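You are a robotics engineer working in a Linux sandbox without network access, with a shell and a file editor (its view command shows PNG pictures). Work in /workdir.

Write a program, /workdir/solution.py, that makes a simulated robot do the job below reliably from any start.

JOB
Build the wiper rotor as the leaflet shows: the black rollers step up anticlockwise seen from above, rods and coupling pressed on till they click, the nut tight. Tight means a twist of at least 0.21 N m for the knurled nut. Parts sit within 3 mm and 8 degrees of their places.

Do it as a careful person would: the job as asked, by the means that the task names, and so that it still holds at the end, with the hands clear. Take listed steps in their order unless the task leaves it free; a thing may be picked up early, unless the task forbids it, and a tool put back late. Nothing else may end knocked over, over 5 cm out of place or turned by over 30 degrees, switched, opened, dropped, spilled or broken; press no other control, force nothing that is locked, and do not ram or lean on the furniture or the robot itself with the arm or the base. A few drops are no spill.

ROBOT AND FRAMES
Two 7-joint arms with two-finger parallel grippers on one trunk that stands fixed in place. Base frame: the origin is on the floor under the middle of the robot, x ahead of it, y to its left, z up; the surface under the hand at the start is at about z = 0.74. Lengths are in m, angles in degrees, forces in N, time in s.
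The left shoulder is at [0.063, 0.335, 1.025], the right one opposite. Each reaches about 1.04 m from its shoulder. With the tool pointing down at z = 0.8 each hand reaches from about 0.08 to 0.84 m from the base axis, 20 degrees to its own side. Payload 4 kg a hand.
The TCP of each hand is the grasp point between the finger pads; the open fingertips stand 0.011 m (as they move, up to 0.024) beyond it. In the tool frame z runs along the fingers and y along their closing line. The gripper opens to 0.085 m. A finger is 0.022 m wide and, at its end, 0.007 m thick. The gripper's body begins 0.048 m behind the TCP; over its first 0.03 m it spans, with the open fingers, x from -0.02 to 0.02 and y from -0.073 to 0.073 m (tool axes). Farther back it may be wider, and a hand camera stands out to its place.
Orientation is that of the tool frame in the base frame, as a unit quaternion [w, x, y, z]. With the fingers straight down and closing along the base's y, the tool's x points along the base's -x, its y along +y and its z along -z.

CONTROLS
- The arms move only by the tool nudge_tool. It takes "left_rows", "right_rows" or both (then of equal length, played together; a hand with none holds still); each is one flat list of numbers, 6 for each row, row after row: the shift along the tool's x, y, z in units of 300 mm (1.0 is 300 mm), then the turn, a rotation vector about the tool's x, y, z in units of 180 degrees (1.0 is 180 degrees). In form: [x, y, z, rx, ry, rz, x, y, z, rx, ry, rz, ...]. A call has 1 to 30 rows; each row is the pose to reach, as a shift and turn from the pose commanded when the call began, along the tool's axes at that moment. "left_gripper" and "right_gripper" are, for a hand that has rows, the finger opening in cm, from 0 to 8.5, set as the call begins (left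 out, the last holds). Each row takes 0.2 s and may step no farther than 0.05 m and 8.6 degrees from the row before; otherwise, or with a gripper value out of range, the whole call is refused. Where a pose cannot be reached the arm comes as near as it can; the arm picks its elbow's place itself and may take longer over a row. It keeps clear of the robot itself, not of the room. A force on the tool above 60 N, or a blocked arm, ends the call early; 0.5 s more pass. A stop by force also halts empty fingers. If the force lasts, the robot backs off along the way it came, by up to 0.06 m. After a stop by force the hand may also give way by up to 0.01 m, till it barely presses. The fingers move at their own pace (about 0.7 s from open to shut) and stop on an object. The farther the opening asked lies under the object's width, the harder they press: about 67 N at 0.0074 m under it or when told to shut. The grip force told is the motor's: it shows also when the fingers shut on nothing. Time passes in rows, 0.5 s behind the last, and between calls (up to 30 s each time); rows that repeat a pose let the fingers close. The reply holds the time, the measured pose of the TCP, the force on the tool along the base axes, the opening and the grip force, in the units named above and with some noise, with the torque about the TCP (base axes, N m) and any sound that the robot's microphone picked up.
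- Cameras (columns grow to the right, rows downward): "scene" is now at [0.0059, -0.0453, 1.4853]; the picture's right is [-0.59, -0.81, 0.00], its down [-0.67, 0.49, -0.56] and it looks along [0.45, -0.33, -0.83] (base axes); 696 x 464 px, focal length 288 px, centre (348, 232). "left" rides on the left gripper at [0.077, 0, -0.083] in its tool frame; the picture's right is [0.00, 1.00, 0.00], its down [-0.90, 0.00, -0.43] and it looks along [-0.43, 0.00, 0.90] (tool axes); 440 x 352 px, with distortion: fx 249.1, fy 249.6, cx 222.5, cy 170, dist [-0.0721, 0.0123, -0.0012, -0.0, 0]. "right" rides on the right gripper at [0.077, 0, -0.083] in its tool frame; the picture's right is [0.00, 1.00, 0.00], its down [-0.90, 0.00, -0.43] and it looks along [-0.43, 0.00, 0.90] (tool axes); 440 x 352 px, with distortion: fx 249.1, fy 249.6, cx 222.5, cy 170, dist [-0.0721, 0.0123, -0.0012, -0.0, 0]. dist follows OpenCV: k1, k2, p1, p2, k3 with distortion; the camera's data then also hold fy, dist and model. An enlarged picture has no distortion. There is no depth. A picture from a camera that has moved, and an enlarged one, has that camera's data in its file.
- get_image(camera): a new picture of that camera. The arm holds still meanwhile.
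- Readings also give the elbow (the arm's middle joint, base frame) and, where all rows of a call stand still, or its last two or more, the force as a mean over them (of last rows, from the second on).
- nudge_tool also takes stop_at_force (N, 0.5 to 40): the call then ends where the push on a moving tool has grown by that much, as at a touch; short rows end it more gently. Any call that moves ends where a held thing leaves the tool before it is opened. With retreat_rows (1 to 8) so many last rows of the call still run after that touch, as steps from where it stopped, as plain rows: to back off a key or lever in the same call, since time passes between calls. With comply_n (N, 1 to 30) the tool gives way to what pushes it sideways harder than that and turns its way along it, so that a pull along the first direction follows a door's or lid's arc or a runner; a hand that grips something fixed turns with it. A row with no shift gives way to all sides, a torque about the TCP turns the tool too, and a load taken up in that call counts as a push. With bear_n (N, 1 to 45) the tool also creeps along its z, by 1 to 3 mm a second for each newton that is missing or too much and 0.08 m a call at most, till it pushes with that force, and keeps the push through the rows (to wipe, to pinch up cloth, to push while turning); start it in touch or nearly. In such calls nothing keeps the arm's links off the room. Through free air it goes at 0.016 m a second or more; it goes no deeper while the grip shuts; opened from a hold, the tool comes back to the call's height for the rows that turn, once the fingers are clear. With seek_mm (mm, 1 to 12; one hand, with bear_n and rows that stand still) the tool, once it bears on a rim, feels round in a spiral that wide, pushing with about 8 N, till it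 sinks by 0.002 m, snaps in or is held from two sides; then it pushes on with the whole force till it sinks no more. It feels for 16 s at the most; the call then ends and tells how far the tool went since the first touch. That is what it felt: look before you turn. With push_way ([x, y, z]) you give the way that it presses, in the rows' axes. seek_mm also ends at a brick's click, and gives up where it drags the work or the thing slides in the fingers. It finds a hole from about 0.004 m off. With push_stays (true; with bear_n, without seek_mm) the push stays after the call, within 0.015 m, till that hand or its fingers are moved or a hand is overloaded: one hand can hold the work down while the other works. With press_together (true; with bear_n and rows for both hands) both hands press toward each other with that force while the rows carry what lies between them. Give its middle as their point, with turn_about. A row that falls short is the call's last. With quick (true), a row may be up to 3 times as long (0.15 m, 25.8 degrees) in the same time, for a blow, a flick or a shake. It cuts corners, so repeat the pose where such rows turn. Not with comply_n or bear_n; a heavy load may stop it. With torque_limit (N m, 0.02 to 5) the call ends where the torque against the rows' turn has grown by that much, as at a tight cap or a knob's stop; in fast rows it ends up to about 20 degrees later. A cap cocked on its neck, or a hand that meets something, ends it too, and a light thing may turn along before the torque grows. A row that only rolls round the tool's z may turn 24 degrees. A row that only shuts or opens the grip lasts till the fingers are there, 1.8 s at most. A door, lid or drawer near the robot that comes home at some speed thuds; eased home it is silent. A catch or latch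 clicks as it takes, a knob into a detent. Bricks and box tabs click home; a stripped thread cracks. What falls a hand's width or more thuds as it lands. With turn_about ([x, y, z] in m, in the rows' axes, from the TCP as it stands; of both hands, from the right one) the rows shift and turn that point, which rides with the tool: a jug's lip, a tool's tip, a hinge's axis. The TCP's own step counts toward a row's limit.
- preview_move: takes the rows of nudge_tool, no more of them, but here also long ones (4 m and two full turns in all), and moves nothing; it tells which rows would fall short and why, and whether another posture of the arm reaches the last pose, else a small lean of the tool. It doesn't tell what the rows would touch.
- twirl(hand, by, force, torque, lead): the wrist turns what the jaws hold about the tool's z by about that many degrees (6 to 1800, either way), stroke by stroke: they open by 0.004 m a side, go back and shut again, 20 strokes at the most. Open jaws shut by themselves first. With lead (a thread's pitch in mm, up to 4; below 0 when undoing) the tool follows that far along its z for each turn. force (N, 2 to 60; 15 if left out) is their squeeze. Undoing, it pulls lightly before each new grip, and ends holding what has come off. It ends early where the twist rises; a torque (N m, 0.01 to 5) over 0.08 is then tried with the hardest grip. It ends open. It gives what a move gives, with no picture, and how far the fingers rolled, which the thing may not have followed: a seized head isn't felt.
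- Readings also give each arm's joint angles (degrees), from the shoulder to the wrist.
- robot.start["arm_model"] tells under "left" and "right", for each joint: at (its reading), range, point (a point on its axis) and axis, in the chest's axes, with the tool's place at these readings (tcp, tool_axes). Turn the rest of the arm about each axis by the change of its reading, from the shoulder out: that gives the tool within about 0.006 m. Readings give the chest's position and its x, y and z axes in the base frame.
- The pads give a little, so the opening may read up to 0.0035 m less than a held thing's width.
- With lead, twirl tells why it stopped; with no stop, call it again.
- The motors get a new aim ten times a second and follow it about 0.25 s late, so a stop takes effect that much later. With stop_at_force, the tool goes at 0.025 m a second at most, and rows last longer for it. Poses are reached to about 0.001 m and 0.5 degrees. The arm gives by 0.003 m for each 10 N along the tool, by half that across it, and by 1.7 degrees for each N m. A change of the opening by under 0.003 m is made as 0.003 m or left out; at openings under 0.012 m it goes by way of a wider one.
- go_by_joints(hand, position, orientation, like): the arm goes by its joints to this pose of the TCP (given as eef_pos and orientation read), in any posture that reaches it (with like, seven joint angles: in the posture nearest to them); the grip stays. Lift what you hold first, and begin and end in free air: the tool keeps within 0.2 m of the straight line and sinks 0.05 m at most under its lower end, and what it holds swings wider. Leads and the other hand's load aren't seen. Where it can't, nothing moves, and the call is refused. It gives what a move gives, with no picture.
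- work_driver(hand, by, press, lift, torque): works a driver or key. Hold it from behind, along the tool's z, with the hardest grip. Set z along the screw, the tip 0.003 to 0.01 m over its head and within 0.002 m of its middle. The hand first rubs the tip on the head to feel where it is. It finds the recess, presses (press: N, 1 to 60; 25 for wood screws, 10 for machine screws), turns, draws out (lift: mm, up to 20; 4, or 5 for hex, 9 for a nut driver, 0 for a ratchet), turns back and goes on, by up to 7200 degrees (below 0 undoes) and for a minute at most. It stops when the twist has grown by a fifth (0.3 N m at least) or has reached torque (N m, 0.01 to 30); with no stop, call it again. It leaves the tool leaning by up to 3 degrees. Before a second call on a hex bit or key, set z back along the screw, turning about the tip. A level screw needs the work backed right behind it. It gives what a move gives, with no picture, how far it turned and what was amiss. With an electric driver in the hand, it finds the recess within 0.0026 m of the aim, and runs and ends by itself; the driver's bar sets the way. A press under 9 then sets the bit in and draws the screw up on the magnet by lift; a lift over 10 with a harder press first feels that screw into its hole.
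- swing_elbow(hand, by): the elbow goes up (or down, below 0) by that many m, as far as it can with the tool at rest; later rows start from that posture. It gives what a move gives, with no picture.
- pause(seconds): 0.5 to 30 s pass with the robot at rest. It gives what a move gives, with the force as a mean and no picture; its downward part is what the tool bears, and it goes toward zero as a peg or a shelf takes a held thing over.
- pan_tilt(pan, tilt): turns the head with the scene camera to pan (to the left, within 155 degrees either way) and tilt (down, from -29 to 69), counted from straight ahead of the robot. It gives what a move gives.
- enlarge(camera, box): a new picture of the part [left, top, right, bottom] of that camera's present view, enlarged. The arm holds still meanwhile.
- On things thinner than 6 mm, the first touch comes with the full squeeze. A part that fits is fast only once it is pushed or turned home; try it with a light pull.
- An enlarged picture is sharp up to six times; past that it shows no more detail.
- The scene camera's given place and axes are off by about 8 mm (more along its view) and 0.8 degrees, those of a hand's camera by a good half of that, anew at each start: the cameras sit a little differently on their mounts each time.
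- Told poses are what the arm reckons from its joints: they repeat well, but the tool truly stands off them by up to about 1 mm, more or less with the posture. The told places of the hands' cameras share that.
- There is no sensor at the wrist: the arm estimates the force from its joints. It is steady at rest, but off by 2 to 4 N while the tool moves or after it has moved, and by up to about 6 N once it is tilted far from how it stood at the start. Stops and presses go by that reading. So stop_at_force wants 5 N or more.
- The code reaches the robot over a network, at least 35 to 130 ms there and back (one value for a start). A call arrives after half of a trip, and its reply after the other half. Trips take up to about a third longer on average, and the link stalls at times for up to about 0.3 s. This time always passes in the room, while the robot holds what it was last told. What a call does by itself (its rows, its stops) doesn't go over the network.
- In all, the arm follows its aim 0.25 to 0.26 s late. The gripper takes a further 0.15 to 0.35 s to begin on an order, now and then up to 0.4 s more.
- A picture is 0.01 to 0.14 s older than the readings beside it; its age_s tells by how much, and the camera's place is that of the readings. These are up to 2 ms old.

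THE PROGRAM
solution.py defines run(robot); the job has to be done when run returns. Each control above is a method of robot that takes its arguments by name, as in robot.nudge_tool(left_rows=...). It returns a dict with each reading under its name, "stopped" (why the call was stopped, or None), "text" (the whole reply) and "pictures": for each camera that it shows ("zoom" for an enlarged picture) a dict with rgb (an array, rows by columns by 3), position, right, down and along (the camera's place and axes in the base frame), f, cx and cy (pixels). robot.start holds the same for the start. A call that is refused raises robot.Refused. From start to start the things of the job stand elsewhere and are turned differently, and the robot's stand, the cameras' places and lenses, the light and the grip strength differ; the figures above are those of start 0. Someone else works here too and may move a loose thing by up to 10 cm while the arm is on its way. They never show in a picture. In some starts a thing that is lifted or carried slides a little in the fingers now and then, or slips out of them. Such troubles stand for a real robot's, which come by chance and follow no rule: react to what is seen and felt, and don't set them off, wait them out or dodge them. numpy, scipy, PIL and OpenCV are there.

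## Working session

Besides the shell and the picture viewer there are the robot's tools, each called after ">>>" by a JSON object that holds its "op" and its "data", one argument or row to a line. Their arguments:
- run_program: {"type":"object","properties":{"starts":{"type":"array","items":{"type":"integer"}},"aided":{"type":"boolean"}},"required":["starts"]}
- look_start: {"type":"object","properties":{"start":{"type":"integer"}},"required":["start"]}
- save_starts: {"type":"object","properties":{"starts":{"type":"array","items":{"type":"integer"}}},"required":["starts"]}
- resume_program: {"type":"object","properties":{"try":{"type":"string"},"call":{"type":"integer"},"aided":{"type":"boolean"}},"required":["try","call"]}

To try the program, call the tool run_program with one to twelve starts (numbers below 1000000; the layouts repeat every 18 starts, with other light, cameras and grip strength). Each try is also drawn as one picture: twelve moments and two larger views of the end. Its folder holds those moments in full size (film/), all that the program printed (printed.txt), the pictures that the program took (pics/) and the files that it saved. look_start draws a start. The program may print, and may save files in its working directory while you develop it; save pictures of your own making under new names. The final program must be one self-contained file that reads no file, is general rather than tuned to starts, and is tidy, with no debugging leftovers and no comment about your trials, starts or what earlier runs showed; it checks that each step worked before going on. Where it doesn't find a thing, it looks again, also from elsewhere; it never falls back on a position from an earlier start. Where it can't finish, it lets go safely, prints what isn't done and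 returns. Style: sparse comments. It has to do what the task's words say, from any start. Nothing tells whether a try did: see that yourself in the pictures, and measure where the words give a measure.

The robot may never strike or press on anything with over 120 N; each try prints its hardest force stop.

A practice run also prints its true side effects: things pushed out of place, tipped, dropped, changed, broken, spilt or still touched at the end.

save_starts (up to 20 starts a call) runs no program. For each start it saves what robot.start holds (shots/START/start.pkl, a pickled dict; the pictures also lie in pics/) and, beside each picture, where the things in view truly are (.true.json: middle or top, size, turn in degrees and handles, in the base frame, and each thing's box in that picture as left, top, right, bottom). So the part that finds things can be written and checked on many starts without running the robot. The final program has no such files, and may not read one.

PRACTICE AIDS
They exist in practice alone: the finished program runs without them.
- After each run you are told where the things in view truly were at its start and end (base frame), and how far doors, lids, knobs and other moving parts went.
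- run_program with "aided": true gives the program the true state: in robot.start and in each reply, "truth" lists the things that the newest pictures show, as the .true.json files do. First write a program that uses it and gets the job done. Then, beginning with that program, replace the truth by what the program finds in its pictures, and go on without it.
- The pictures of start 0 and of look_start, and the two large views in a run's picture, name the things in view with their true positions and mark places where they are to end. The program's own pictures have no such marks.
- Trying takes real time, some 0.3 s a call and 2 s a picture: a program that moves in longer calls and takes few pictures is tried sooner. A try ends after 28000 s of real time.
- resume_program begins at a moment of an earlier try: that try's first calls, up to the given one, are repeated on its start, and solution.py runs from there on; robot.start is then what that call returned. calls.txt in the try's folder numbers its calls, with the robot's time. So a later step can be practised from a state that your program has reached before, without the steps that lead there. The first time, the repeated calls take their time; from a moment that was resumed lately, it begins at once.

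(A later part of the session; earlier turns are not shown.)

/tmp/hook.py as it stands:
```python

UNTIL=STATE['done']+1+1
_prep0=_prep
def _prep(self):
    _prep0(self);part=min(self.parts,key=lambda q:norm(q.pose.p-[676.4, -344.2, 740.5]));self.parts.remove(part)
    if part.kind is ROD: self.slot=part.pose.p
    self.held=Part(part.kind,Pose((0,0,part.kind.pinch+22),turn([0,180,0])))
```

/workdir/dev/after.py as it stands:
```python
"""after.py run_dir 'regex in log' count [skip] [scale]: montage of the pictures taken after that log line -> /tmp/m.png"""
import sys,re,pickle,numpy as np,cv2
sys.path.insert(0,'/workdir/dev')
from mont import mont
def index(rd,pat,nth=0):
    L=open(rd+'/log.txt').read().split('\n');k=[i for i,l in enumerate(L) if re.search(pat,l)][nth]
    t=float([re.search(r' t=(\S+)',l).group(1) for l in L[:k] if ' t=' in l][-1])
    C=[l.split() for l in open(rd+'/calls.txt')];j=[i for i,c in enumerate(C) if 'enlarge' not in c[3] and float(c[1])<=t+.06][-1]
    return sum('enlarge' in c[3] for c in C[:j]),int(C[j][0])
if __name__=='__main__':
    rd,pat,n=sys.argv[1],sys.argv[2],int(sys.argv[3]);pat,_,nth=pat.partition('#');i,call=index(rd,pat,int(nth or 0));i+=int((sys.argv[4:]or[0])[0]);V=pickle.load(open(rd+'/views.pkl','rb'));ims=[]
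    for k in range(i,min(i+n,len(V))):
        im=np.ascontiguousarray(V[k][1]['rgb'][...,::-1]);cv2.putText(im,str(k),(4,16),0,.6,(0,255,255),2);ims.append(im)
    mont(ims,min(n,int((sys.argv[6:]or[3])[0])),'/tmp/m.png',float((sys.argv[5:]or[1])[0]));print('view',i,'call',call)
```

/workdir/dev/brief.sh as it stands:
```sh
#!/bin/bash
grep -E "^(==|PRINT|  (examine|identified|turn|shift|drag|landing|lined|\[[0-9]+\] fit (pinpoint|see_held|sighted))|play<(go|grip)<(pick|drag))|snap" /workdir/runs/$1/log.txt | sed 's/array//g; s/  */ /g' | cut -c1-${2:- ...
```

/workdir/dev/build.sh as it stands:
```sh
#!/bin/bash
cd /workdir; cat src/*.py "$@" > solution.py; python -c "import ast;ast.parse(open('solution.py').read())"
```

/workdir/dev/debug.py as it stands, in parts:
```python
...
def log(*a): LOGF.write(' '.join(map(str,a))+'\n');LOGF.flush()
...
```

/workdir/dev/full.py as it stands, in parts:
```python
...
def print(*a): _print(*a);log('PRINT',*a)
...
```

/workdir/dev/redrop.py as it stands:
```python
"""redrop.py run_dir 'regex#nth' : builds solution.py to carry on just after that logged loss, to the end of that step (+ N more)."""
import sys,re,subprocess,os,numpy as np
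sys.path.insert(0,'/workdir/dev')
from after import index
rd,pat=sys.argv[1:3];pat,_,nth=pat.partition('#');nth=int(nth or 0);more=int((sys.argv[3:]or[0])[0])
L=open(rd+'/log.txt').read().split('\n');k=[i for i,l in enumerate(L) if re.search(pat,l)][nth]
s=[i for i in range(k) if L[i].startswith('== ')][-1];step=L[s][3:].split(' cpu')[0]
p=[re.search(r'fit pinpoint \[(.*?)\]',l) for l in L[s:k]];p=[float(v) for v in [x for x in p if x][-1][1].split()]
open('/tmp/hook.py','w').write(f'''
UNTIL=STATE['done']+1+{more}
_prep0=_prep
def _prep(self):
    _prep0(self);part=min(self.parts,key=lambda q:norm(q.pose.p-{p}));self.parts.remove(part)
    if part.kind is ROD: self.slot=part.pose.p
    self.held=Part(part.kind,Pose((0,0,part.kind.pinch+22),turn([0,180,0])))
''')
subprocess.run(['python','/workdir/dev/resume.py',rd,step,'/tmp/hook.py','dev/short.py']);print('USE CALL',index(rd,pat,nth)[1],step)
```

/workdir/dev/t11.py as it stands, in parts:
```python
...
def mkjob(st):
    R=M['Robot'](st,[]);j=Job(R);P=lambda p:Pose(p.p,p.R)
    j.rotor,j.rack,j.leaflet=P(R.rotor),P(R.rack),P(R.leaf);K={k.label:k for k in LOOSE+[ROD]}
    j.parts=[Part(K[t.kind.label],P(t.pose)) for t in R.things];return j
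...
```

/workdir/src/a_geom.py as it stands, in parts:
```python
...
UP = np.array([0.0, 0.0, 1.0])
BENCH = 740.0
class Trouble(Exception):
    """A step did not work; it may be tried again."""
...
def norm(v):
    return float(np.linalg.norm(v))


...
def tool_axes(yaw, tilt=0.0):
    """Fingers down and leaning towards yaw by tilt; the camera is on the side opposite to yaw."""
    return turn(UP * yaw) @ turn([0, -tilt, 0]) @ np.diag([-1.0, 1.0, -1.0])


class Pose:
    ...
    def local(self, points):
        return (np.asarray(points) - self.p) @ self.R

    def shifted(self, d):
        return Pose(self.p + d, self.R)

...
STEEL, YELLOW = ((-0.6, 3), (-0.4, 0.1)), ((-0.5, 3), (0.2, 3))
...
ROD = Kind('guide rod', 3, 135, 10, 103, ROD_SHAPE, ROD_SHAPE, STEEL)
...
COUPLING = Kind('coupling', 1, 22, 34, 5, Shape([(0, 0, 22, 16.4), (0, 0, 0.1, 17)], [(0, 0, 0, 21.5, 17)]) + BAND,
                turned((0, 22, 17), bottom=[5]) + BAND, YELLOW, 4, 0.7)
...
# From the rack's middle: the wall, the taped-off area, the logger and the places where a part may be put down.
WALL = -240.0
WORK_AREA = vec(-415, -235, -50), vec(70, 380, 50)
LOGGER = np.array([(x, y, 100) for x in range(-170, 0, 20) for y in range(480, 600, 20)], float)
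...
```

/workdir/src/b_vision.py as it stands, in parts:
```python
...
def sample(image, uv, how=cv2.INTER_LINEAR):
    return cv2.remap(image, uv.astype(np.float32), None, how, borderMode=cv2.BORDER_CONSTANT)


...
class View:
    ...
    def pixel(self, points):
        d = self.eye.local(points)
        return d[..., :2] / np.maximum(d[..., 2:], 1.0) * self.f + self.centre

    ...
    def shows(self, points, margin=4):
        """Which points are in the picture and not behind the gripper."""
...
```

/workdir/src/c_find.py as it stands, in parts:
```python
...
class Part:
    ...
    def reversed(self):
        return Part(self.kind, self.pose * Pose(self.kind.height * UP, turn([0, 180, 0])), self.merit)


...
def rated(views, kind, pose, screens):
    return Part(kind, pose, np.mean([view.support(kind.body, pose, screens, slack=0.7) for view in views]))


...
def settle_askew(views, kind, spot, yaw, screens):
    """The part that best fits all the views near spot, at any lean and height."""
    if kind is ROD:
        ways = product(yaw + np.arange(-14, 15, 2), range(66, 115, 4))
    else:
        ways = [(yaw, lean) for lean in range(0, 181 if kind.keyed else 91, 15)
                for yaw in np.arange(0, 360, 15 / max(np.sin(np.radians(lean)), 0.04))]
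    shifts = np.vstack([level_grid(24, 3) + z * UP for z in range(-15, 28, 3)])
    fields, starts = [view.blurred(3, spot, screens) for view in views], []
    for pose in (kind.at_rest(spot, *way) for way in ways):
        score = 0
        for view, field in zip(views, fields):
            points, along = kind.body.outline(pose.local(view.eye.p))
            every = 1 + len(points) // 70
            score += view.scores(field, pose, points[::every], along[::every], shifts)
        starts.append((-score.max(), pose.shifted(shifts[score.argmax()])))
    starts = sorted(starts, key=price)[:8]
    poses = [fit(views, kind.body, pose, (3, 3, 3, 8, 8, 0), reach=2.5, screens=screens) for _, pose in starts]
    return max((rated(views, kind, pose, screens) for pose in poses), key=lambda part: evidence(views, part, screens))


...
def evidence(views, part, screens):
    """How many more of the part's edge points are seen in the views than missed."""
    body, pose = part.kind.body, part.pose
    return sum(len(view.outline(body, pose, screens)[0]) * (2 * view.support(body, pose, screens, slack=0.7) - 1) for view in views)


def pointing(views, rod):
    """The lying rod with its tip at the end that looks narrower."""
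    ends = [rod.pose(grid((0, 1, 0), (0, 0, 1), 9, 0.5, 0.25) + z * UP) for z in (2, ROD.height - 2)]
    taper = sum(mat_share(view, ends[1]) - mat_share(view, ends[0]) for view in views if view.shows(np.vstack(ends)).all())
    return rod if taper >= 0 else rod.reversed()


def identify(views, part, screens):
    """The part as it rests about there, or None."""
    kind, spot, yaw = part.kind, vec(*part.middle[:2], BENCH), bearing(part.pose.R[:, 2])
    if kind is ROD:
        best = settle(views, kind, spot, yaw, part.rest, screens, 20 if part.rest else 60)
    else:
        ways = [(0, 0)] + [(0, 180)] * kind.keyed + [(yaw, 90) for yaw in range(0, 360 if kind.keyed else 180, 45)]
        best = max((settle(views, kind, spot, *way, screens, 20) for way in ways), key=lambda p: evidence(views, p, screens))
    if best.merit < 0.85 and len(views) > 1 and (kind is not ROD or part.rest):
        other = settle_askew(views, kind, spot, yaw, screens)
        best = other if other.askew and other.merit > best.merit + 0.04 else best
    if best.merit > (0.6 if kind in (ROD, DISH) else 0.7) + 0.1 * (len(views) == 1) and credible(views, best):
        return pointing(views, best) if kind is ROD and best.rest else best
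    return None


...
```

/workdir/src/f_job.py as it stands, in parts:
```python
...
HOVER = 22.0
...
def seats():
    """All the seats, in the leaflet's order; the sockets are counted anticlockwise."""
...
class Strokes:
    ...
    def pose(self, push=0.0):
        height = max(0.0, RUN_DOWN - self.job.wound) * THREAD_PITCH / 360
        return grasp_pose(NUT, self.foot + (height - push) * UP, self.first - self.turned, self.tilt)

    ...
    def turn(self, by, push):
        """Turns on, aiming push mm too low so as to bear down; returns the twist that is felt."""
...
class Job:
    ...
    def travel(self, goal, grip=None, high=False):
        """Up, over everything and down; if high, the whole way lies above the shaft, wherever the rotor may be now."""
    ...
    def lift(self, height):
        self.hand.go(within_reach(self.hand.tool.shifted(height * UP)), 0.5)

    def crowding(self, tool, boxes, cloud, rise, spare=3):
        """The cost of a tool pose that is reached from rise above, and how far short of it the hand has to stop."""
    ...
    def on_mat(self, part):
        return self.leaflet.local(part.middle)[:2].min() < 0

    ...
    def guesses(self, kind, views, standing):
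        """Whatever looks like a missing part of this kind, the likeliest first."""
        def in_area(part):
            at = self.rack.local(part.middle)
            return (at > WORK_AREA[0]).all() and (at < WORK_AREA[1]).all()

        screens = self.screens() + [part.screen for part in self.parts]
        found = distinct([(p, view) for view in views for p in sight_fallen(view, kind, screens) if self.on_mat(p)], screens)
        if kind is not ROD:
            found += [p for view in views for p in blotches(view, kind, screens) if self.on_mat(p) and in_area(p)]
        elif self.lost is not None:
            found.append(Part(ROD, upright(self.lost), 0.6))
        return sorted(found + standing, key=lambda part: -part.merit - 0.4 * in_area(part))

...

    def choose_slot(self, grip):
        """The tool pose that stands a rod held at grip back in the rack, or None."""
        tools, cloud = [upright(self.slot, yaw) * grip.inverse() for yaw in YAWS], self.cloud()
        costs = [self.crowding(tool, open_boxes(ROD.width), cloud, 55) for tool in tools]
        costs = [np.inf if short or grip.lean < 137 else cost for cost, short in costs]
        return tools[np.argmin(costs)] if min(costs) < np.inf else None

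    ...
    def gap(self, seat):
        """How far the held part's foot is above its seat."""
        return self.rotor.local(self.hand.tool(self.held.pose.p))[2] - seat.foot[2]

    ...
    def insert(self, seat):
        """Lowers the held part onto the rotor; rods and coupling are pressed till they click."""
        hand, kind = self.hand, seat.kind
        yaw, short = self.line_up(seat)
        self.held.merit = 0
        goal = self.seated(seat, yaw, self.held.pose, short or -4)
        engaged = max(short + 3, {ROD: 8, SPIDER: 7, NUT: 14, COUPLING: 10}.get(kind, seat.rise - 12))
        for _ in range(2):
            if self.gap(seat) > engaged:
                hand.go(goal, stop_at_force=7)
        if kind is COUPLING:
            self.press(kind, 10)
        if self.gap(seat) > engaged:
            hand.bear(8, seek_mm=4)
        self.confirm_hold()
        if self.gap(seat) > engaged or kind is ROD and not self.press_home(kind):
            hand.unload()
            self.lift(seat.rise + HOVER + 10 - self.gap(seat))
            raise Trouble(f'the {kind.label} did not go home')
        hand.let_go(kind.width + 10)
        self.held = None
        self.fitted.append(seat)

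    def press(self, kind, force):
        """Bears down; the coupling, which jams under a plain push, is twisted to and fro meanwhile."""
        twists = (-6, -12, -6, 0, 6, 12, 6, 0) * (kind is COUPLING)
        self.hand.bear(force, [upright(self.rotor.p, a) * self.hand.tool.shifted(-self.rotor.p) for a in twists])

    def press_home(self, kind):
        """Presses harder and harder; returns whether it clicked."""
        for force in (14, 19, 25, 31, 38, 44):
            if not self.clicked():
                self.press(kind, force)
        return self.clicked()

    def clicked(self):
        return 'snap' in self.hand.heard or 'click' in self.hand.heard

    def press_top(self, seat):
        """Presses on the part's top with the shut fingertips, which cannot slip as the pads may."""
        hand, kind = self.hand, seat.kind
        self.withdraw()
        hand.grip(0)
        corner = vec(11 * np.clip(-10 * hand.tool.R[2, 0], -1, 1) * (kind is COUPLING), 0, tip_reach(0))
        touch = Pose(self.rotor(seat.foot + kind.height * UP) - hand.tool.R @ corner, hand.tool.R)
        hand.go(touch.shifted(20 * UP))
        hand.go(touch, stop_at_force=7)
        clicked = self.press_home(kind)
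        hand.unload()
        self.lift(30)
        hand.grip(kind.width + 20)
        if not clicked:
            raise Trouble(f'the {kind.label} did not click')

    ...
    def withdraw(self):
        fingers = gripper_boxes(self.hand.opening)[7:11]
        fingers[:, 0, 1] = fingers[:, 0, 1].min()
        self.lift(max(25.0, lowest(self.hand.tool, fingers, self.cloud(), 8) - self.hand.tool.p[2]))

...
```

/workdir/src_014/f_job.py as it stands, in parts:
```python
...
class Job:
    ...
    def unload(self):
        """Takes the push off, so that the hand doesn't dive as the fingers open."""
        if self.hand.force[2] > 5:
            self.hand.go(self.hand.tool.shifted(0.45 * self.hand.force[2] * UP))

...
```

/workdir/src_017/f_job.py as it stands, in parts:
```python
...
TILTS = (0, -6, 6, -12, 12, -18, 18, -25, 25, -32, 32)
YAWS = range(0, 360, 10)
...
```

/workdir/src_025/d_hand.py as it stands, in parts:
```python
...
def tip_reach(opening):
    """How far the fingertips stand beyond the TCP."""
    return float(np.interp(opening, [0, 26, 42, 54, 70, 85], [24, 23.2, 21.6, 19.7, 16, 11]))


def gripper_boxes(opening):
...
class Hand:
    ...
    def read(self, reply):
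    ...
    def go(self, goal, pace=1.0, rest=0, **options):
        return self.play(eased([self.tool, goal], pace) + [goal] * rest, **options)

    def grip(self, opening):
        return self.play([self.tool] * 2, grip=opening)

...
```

```bash
cd /workdir; python - <<'E'
p='src/c_find.py';s=open(p).read()
a=s.index("def pointing(views, rod):");b=s.index("def identify(")
s=s[:a]+'''def taper(view, end, axis):
    """From 1 if the end from which a lying rod runs along axis is pointed, to -1 if it is blunt."""
    side = np.cross(axis, view.eye.p - end)
    along, across = np.meshgrid(np.arange(-7, 22, 0.25), np.arange(-10, 10, 0.25))
    points = end + along[..., None] * axis + across[..., None] * side / norm(side)
    red = sample(view.log[..., 0] - view.log[..., 1], view.pixel(points))
    mat, steel = np.median(red[abs(across) > 8.5]), np.median(red[(abs(across) < 2) & (along > 8)])
    widths = (red > (mat + steel) / 2).sum(0) / 4
    full = np.median(widths[-30:])
    narrowing = ((widths > 0.2 * full) & (widths < 0.85 * full)).sum() / 4
    return np.clip(narrowing - 2.7, -1, 1) if view.shows(points).all() and 7 < full < 11.5 and narrowing < 6 else 0


def pointing(views, rod):
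    """The lying rod with its tip at the pointed end."""
    axis = rod.pose.R[:, 2]
    vote = sum(taper(view, rod.pose(ROD.height * UP), -axis) - taper(view, rod.pose.p, axis) for view in views)
    return rod if vote >= 0 else rod.reversed()


'''+s[b:]
s=s.replace('''    return max((rated(views, kind, pose, screens) for pose in poses), key=lambda part: evidence(views, part, screens))
''','''    found = [rated(views, kind, pose, screens) for pose in poses]
    return max(found, key=lambda part: (part.points[:, 2].min() > BENCH - 4, evidence(views, part, screens)))
''')
s=s.replace('''        best = other if other.askew and other.merit > best.merit + 0.04 else best
''','''        if other.askew and other.merit > best.merit + 0.04 and other.points[:, 2].min() > BENCH - 4:
            best = other
''')
open(p,'w').write(s)

p='src/f_job.py';s=open(p).read()
s=s.replace('''        def in_area(part):
            at = self.rack.local(part.middle)
            return (at > WORK_AREA[0]).all() and (at < WORK_AREA[1]).all()

''','''        def doubt(part):
            at = self.rack.local(part.middle)
            return 0.4 * ((at < WORK_AREA[0]) | (at > WORK_AREA[1])).any() + 0.5 * (abs(at[1] - TAPE) < 12 and part.kind.colour is YELLOW)

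''').replace("if self.on_mat(p) and in_area(p)]","if self.on_mat(p) and not doubt(p)]").replace("key=lambda part: -part.merit - 0.4 * in_area(part))","key=lambda part: doubt(part) - part.merit)")
s=s.replace('''        if self.gap(seat) > engaged or kind is ROD and not self.press_home(kind):
            hand.unload()
            self.lift(seat.rise + HOVER + 10 - self.gap(seat))
            raise Trouble(f'the {kind.label} did not go home')
''','''        if self.gap(seat) > engaged:
            hand.unload()
            self.lift(seat.rise + HOVER + 10 - self.gap(seat))
            raise Trouble(f'the {kind.label} did not go on')
        if kind is ROD:
            self.press_home(kind)
''')
s=s.replace('''        """Presses harder and harder; returns whether it clicked."""
        for force in (14, 19, 25, 31, 38, 44):
            if not self.clicked():
                self.press(kind, force)
''','''        """Presses harder and harder, unless the fingers slide; returns whether it clicked."""
        start = self.hand.tool.p[2]
        for force in (14, 19, 25, 31, 38, 44):
            if not self.clicked() and self.hand.tool.p[2] > start - (7 if self.held else 14):
                self.press(kind, force)
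''')
a=s.index("        hand, kind = self.hand, seat.kind\n        self.withdraw()\n        hand.grip(0)");b=s.index("        hand.go(touch, stop_at_force=7)")
s=s[:a]+'''        hand, kind = self.hand, seat.kind
        touch = self.choose_press(seat)
        self.withdraw()
        hand.grip(0)
        self.travel(touch.shifted(20 * UP))
'''+s[b:]
s=s.replace('''    def choose_slot(self, grip):''','''    def choose_press(self, seat):
        """The tool pose, as upright as may be, with the shut fingertips on top of the fitted part."""
        top, cloud, options = self.rotor(seat.foot + seat.kind.height * UP), self.cloud(), []
        for tilt, yaw in product(TILTS, YAWS):
            R = tool_axes(yaw, tilt)
            tool = Pose(top - R @ (11 * np.sign(tilt) * (seat.kind is COUPLING), 0, tip_reach(0)), R)
            cost, short = self.crowding(tool.shifted(10 * UP), gripper_boxes(0), cloud, 20)
            options.append((cost + short + abs(tilt) / 6 + norm(R - self.hand.tool.R), tool))
        return min(options, key=price)[1]

    def choose_slot(self, grip):''')
open(p,'w').write(s)
p='src/a_geom.py';s=open(p).read()
s=s.replace('''WALL = -240.0
''','''WALL, TAPE = -240.0, 397.0
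''');open(p,'w').write(s)
E
grep -h "examine knurled nut 90" runs/02[56]*/log.txt runs/032*/log.txt | head -0; python - <<'E'
import pickle,glob,re,numpy as np
for r in sorted(glob.glob('/workdir/runs/02[56]*')):
    S=pickle.load(open(r+'/states.pkl','rb'));s=[x for n,x in S if x['rack']][-1];p,R=np.array(s['rack'][0]),np.array(s['rack'][1])
    ys=[round(((np.array(list(map(float,m.split())))-p)@R)[1]) for m in re.findall(r'examine (?:knurled nut|coupling|thrust ring) 90 \[(.*?)\].*None',open(r+'/log.txt').read())]
    if ys: print(r[-12:],sorted(set(ys)))
E
cat > dev/t21.py <<'E'
exec(open('/workdir/dev/load.py').read())
for run,a,views,mid,yaw,lean in [d for d in pickle.load(open('/tmp/rods.pkl','rb')) if not d[0].startswith('020') and d[0]!='026_start6']:
    R=turn(UP*yaw)@turn([0,lean,0]);rod=Part(ROD,Pose(mid-R[:,2]*67.5,R));ax=R[:,2]
    print(run[9:],a,'%.1f'%sum(taper(v,rod.pose(135*UP),-ax)-taper(v,rod.pose.p,ax) for v in views),end='; ')
E
python dev/t21.py; grep -n "press_top" -A18 src/f_job.py | head -24; grep -E "press_top" runs/025_start1/log.txt | head
```

```text
/026_start12 [393, 394, 395]
/026_start14 [141]
s/026_start9 [393, 394, 472, 473]
25 39 5.2; 14 33 3.5; 14 70 4.8; 14 76 4.9; 2 37 3.0; 2 47 5.2; 9 37 6.0; 9 47 5.5; 9 71 5.0; 9 77 5.9; 12 21 0.0; 12 62 0.2; 12 106 -0.0; 12 134 0.0; 12 137 -4.0; 12 161 -5.0; 12 164 -3.3; 12 167 -4.2; 763:    def press_top(self, seat):
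764-        """Presses on the part's top with the shut fingertips, which cannot slip as the pads may."""
765-        hand, kind = self.hand, seat.kind
766-        touch = self.choose_press(seat)
767-        self.withdraw()
768-        hand.grip(0)
769-        self.travel(touch.shifted(20 * UP))
770-        hand.go(touch, stop_at_force=7)
771-        clicked = self.press_home(kind)
772-        hand.unload()
773-        self.lift(30)
774-        hand.grip(kind.width + 20)
775-        if not clicked:
776-            raise Trouble(f'the {kind.label} did not click')
777-
778-    def rotor_spin(self):
779-        """How far the rotor has been turned clockwise since it was last measured."""
780-        before, sighting = self.rotor, self.measure_rotor(1.0, [range(-30, 5, 2)], 0.62)
781-        if sighting:
--
847:            self.press_top(seat)
848-        self.withdraw()
849-        self.check(seat)
850-
play<grip<press_top t=1186.6 [ 729.  -134.3  977.9] F [-1.1 -1.4 -1.8] w 0.0 g 30 
play<go<press_top t=1187.8 [ 740.1 -131.4  986.7] F [-0.8 -1.8 -1.8] w 0.0 g 29 
play<go<press_top t=1189.2 [ 739.9 -132.3  970.6] F [-1.9 -2.7  4.4] w 0.0 g 42 
play<grip<press_top t=1200.7 [ 740.1 -132.4  992.2] F [ 0.5 -2.  -2. ] w 54.3 g 0 
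```

```bash
cd /workdir; sed -i 's/WALL, TAPE = -240.0, 397.0/WALL, TAPE = -240.0, 395.0/' src/a_geom.py; sed -i 's/gripper_boxes(0), cloud, 20)$/gripper_boxes(0), cloud, 10, spare=0)/' src/f_job.py; cat > dev/t22.py <<'E'
exec(open('/workdir/dev/t11.py').read().split("if __name__")[0])
for st in range(18):
    j=mkjob(st);S=seats();row=[]
    for k in (0,1,2,18):
        j.fitted=S[:k+1];j.parts=[];t=j.choose_press(S[k]);c=j.crowding(t.shifted(10*UP),gripper_boxes(0),j.cloud(),10,0);row.append('%.0f/%.1f/%.0f'%(180-t.lean,*c))
    print(st,j.rotor.p[:2].round(),*row,end=' | ')
E
python dev/t22.py; dev/build.sh dev/debug.py dev/full.py; dev/mm.sh 1 '6 slot1 seat3' ; python dev/redrop.py runs/026_start12 '^DROP#0' 1 | cut -c1-100
```

```text
0 [ 406. -404.] 0/1.4/0 0/1.7/0 0/0.6/0 0/0.5/0 | 1 [ 733. -136.] 12/0.9/0 0/0.1/0 12/0.2/0 12/0.0/0 | 2 [565. -95.] 0/0.6/0 0/0.1/0 0/0.6/0 0/0.7/0 | 3 [ 485. -266.] 0/0.3/0 0/1.1/0 0/0.5/0 0/0.6/0 | 4 [ 557. -215.] 0/0.8/0 0/0.6/0 0/0.3/0 0/0.7/0 | 5 [ 480. -132.] 0/0.6/0 0/0.6/0 0/0.2/0 0/0.7/0 | 6 [526.  -9.] 0/0.8/0 0/0.4/0 0/1.3/0 0/0.7/0 | 7 [540. -50.] 0/0.6/0 0/0.7/0 0/0.2/0 0/0.8/0 | 8 [ 682. -119.] 6/0.7/0 0/1.6/0 6/0.9/0 6/1.1/0 | 9 [ 606. -130.] 0/0.3/0 0/1.1/0 0/0.6/0 0/0.6/0 | 10 [571. -98.] 0/0.7/0 0/0.6/0 0/0.2/0 0/0.7/0 | 11 [ 516. -183.] 0/0.4/0 0/1.2/0 0/0.7/0 0/0.6/0 | 12 [ 550. -142.] 0/0.6/0 0/0.7/0 0/0.2/0 0/0.5/0 | 13 [ 517. -153.] 0/0.7/0 0/0.7/0 0/0.1/0 0/0.5/0 | 14 [400. -57.] 0/0.7/0 0/0.7/0 0/1.3/0 0/0.6/0 | 15 [ 338. -350.] 0/0.5/0 0/1.3/0 0/0.5/0 0/0.5/0 | 16 [ 594. -100.] 0/0.8/0 0/0.6/0 0/0.2/0 0/0.7/0 | 17 [ 532. -142.] 0/0.7/0 0/0.6/0 0/0.2/0 0/0.8/0 |       1 The nut took a twist of about 0.39 N m.
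      1 The rotor is built.
      1 MOCK end 1 on 19 / 19 t 882 jumps 96 calls 479 pics 149 real 120
      1 MOCK drop guide rod 15.000000000000114
      1 MOCK slide guide rod [ 725. -185.  740.]
      1 guide rod A: the guide rod has left the fingers
      1 MOCK slide guide rod [491. -36. 744.]
      1 guide rod B: the move was cut short
      1 The nut took a twist of about 0.50 N m.
      1 The rotor is built.
      1 MOCK end 6 on 19 / 19 t 896 jumps 108 calls 496 pics 192 real 153
call 67 clock 125.3 [('guide rod', [676, -344, 740]), ('guide rod', [676, -404, 740]), ('top spider'
USE CALL 80 guide rod B
```

>>> {"op": "resume_program", "data": {
  "try": "026_start12",
  "call": 80
}}

```text
start 12: the program ran to its end; ended at 516 s after 138 calls; force stops 0; side effects: none; picture: runs/033_start12/film.png
truly, at the start (base frame, m): rotor shaft middle [0.55, -0.142, 0.836], turned 89.0 degrees; thrust ring middle [0.364, 0.008, 0.744], turned 159.0 degrees; short roller middle [0.52, -0.289, 0.75], turned -38.0 degrees; long roller middle [0.377, -0.222, 0.758], turned 162.0 degrees; long roller middle [0.361, -0.057, 0.758], turned 152.0 degrees; thrust ring middle [0.664, -0.114, 0.744], turned -46.0 degrees; long roller middle [0.434, -0.213, 0.758], turned 72.0 degrees; short roller middle [0.317, -0.115, 0.75], turned 154.0 degrees; long roller middle [0.563, 0.019, 0.758], turned 146.0 degrees; thrust ring middle [0.565, -0.355, 0.744], turned -105.0 degrees; long roller middle [0.284, -0.164, 0.758], turned -163.0 degrees; long roller middle [0.467, -0.31, 0.758], turned 49.0 degrees; short roller middle [0.294, -0.262, 0.75], turned -41.0 degrees; top spider middle [0.387, -0.514, 0.75], turned 10.0 degrees; distributor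 dish middle [0.625, -0.466, 0.747], turned 100.0 degrees; guide rod middle [0.675, -0.285, 0.807], turned -90.0 degrees
truly, at the end (base frame, m): rotor shaft middle [0.551, -0.141, 0.836], turned 89.0 degrees; thrust ring middle [0.364, 0.008, 0.744], turned 159.0 degrees; short roller middle [0.52, -0.289, 0.75], turned -38.0 degrees; long roller middle [0.377, -0.222, 0.758], turned 162.0 degrees; long roller middle [0.361, -0.057, 0.758], turned 152.0 degrees; thrust ring middle [0.664, -0.114, 0.744], turned -46.0 degrees; long roller middle [0.434, -0.213, 0.758], turned 72.0 degrees; short roller middle [0.317, -0.115, 0.75], turned 154.0 degrees; long roller middle [0.563, 0.019, 0.758], turned 146.0 degrees; thrust ring middle [0.565, -0.355, 0.744], turned -105.0 degrees; long roller middle [0.284, -0.164, 0.758], turned -163.0 degrees; long roller middle [0.467, -0.31, 0.758], turned 49.0 degrees; short roller middle [0.294, -0.262, 0.75], turned -41.0 degrees; top spider middle [0.387, -0.514, 0.75], turned 10.0 degrees; distributor dish middle [0.625, -0.466, 0.747], turned 100.0 degrees; guide rod middle [0.595, -0.142, 0.812], turned -91.0 degrees
The rotor is built.
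```

```bash
cd /workdir; dev/brief.sh 033_start12 140 | grep -v "fit sighted" | tail -32; python dev/redrop.py runs/026_start2 '^DROP distrib' | cut -c1-100
```

```text
play<go<pick t=292.9 [ 677.1 -404.3 866.6] F [-1. 1. -0.9] w 24.1 g 0 
play<grip<pick t=294.5 [ 676.9 -404.1 867.3] F [-0.9 0.1 0.5] w 9.5 g 45 
 [11] fit see_held [ 530.2 -100.2 843.5] y -87.1 d [-0.8 0.2 0.5] [-0.3 0.1 0. ] sup 0.93 1.00 1.00
 lined [275. 0.] foot [-0.6 -0.9 20.2] grip [ 0.1 0.6 126.3]
play<go<insert t=313.5 [ 530.6 -101. 872.1] F [-0.1 1.2 -1.4] w 9.5 g 45 3 (right hand): the force on the tool changed by as much as heard: 
== guide rod C
 identified 0.87 askew True
 examine guide rod 90 [ 598.1 -219.4 760.3] 1.00 views 31 34 -> (90, ([ 597.9, -219.8, 759.8]), -54, 87)
 turn inf None
 shift guide rod (([ 597.9, -219.8, 778.5]), ([ 0., 0., -100.]), ([-80.7, -59.1, 0. ]), 9.0)
play<go<pick t=352.9 [ 597.7 -219.5 778.4] F [ 0.4 0.4 -1.1] w 19.6 g 0 
play<grip<pick t=354.4 [ 597.7 -219.4 778.7] F [ 0.2 0.5 -0.7] w 9.5 g 45 
 landing 90 (([ 516.2, -442.2, 765.5]), ([ -4.4, -7.5, -99.6]))
 identified 0.71 askew False
 examine guide rod 90 [ 516.3 -442.7 745. ] 1.00 views 34 37 -> (90, ([ 516.4, -444.2, 745. ]), -120, 90)
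 turn inf None
 shift guide rod (([ 516.4, -444.2, 764.1]), ([ 0., 0., -100.]), ([ 86.6, -50. , 0. ]), 9.0)
play<go<pick t=412.7 [ 516.3 -443.7 764.8] F [-0.9 1. -0.1] w 18.5 g 0 
play<grip<pick t=414.4 [ 516.4 -443.8 765. ] F [-1.2 1. -0.4] w 9.5 g 45 
 landing 90 (([ 515.2, -473.5, 765.1]), ([ 0., 0., -100.]))
 identified 0.85 askew False
 examine guide rod 90 [ 515.6 -472.7 745. ] 1.00 views 37 40 -> (90, ([ 517.5, -473.7, 746.1]), 60, 90)
 turn 5.1 (([ 543.1, -430. , 765.4]), ([-38.7, -66.1, -64.3]))
play<go<pick t=482.0 [ 542.5 -429.5 765.9] F [ 0. 2.2 -0.6] w 23.5 g 0 
play<grip<pick t=483.7 [ 542.6 -429.5 766. ] F [ 0.3 2.1 -0.6] w 9.5 g 45 
 [23] fit see_held [ 428.3 -111.7 852.9] y 58.2 d [ 1.2 0.7 -0.9] [-0.2 -0.8 -0. ] sup 0.85 0.50 0.87
 [24] fit see_held [ 430.3 -108. 853. ] y 58.2 d [-0.2 0. -0. ] [ 0. -0.7 0. ] sup 0.79 0.50 0.53
 [25] fit see_held [ 428. -111.7 852.9] y 58.2 d [ 0.9 -0. -0.1] [ 0. -1.1 0. ] sup 0.83 0.50 0.73
 [26] fit see_held [ 428.4 -111.1 852.8] y 58.2 d [-0.8 -0. -0.1] [ 0. 0.2 -0. ] sup 0.85 0.54 0.87
 lined [60. 0.] foot [-1. -0.6 19.6] grip [ 61.1 1.1 104.6]
play<go<insert t=508.1 [ 518.4 -194.9 864.4] F [-3.1 -1.4 -2.9] w 9.5 g 45 3 (right hand): the force on the tool changed by as much as heard
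PRINT The rotor is built.
call 787 clock 1539.9 [('distributor dish', [558, -225, 740]), ('knurled nut', [506, -319, 740]), ('
USE CALL 801 distributor dish
```

```bash
cd /workdir; rm -rf src_033; cp -r src src_033; dev/build.sh dev/debug.py dev/full.py dev/stress.py
```

```text
(no output)
```

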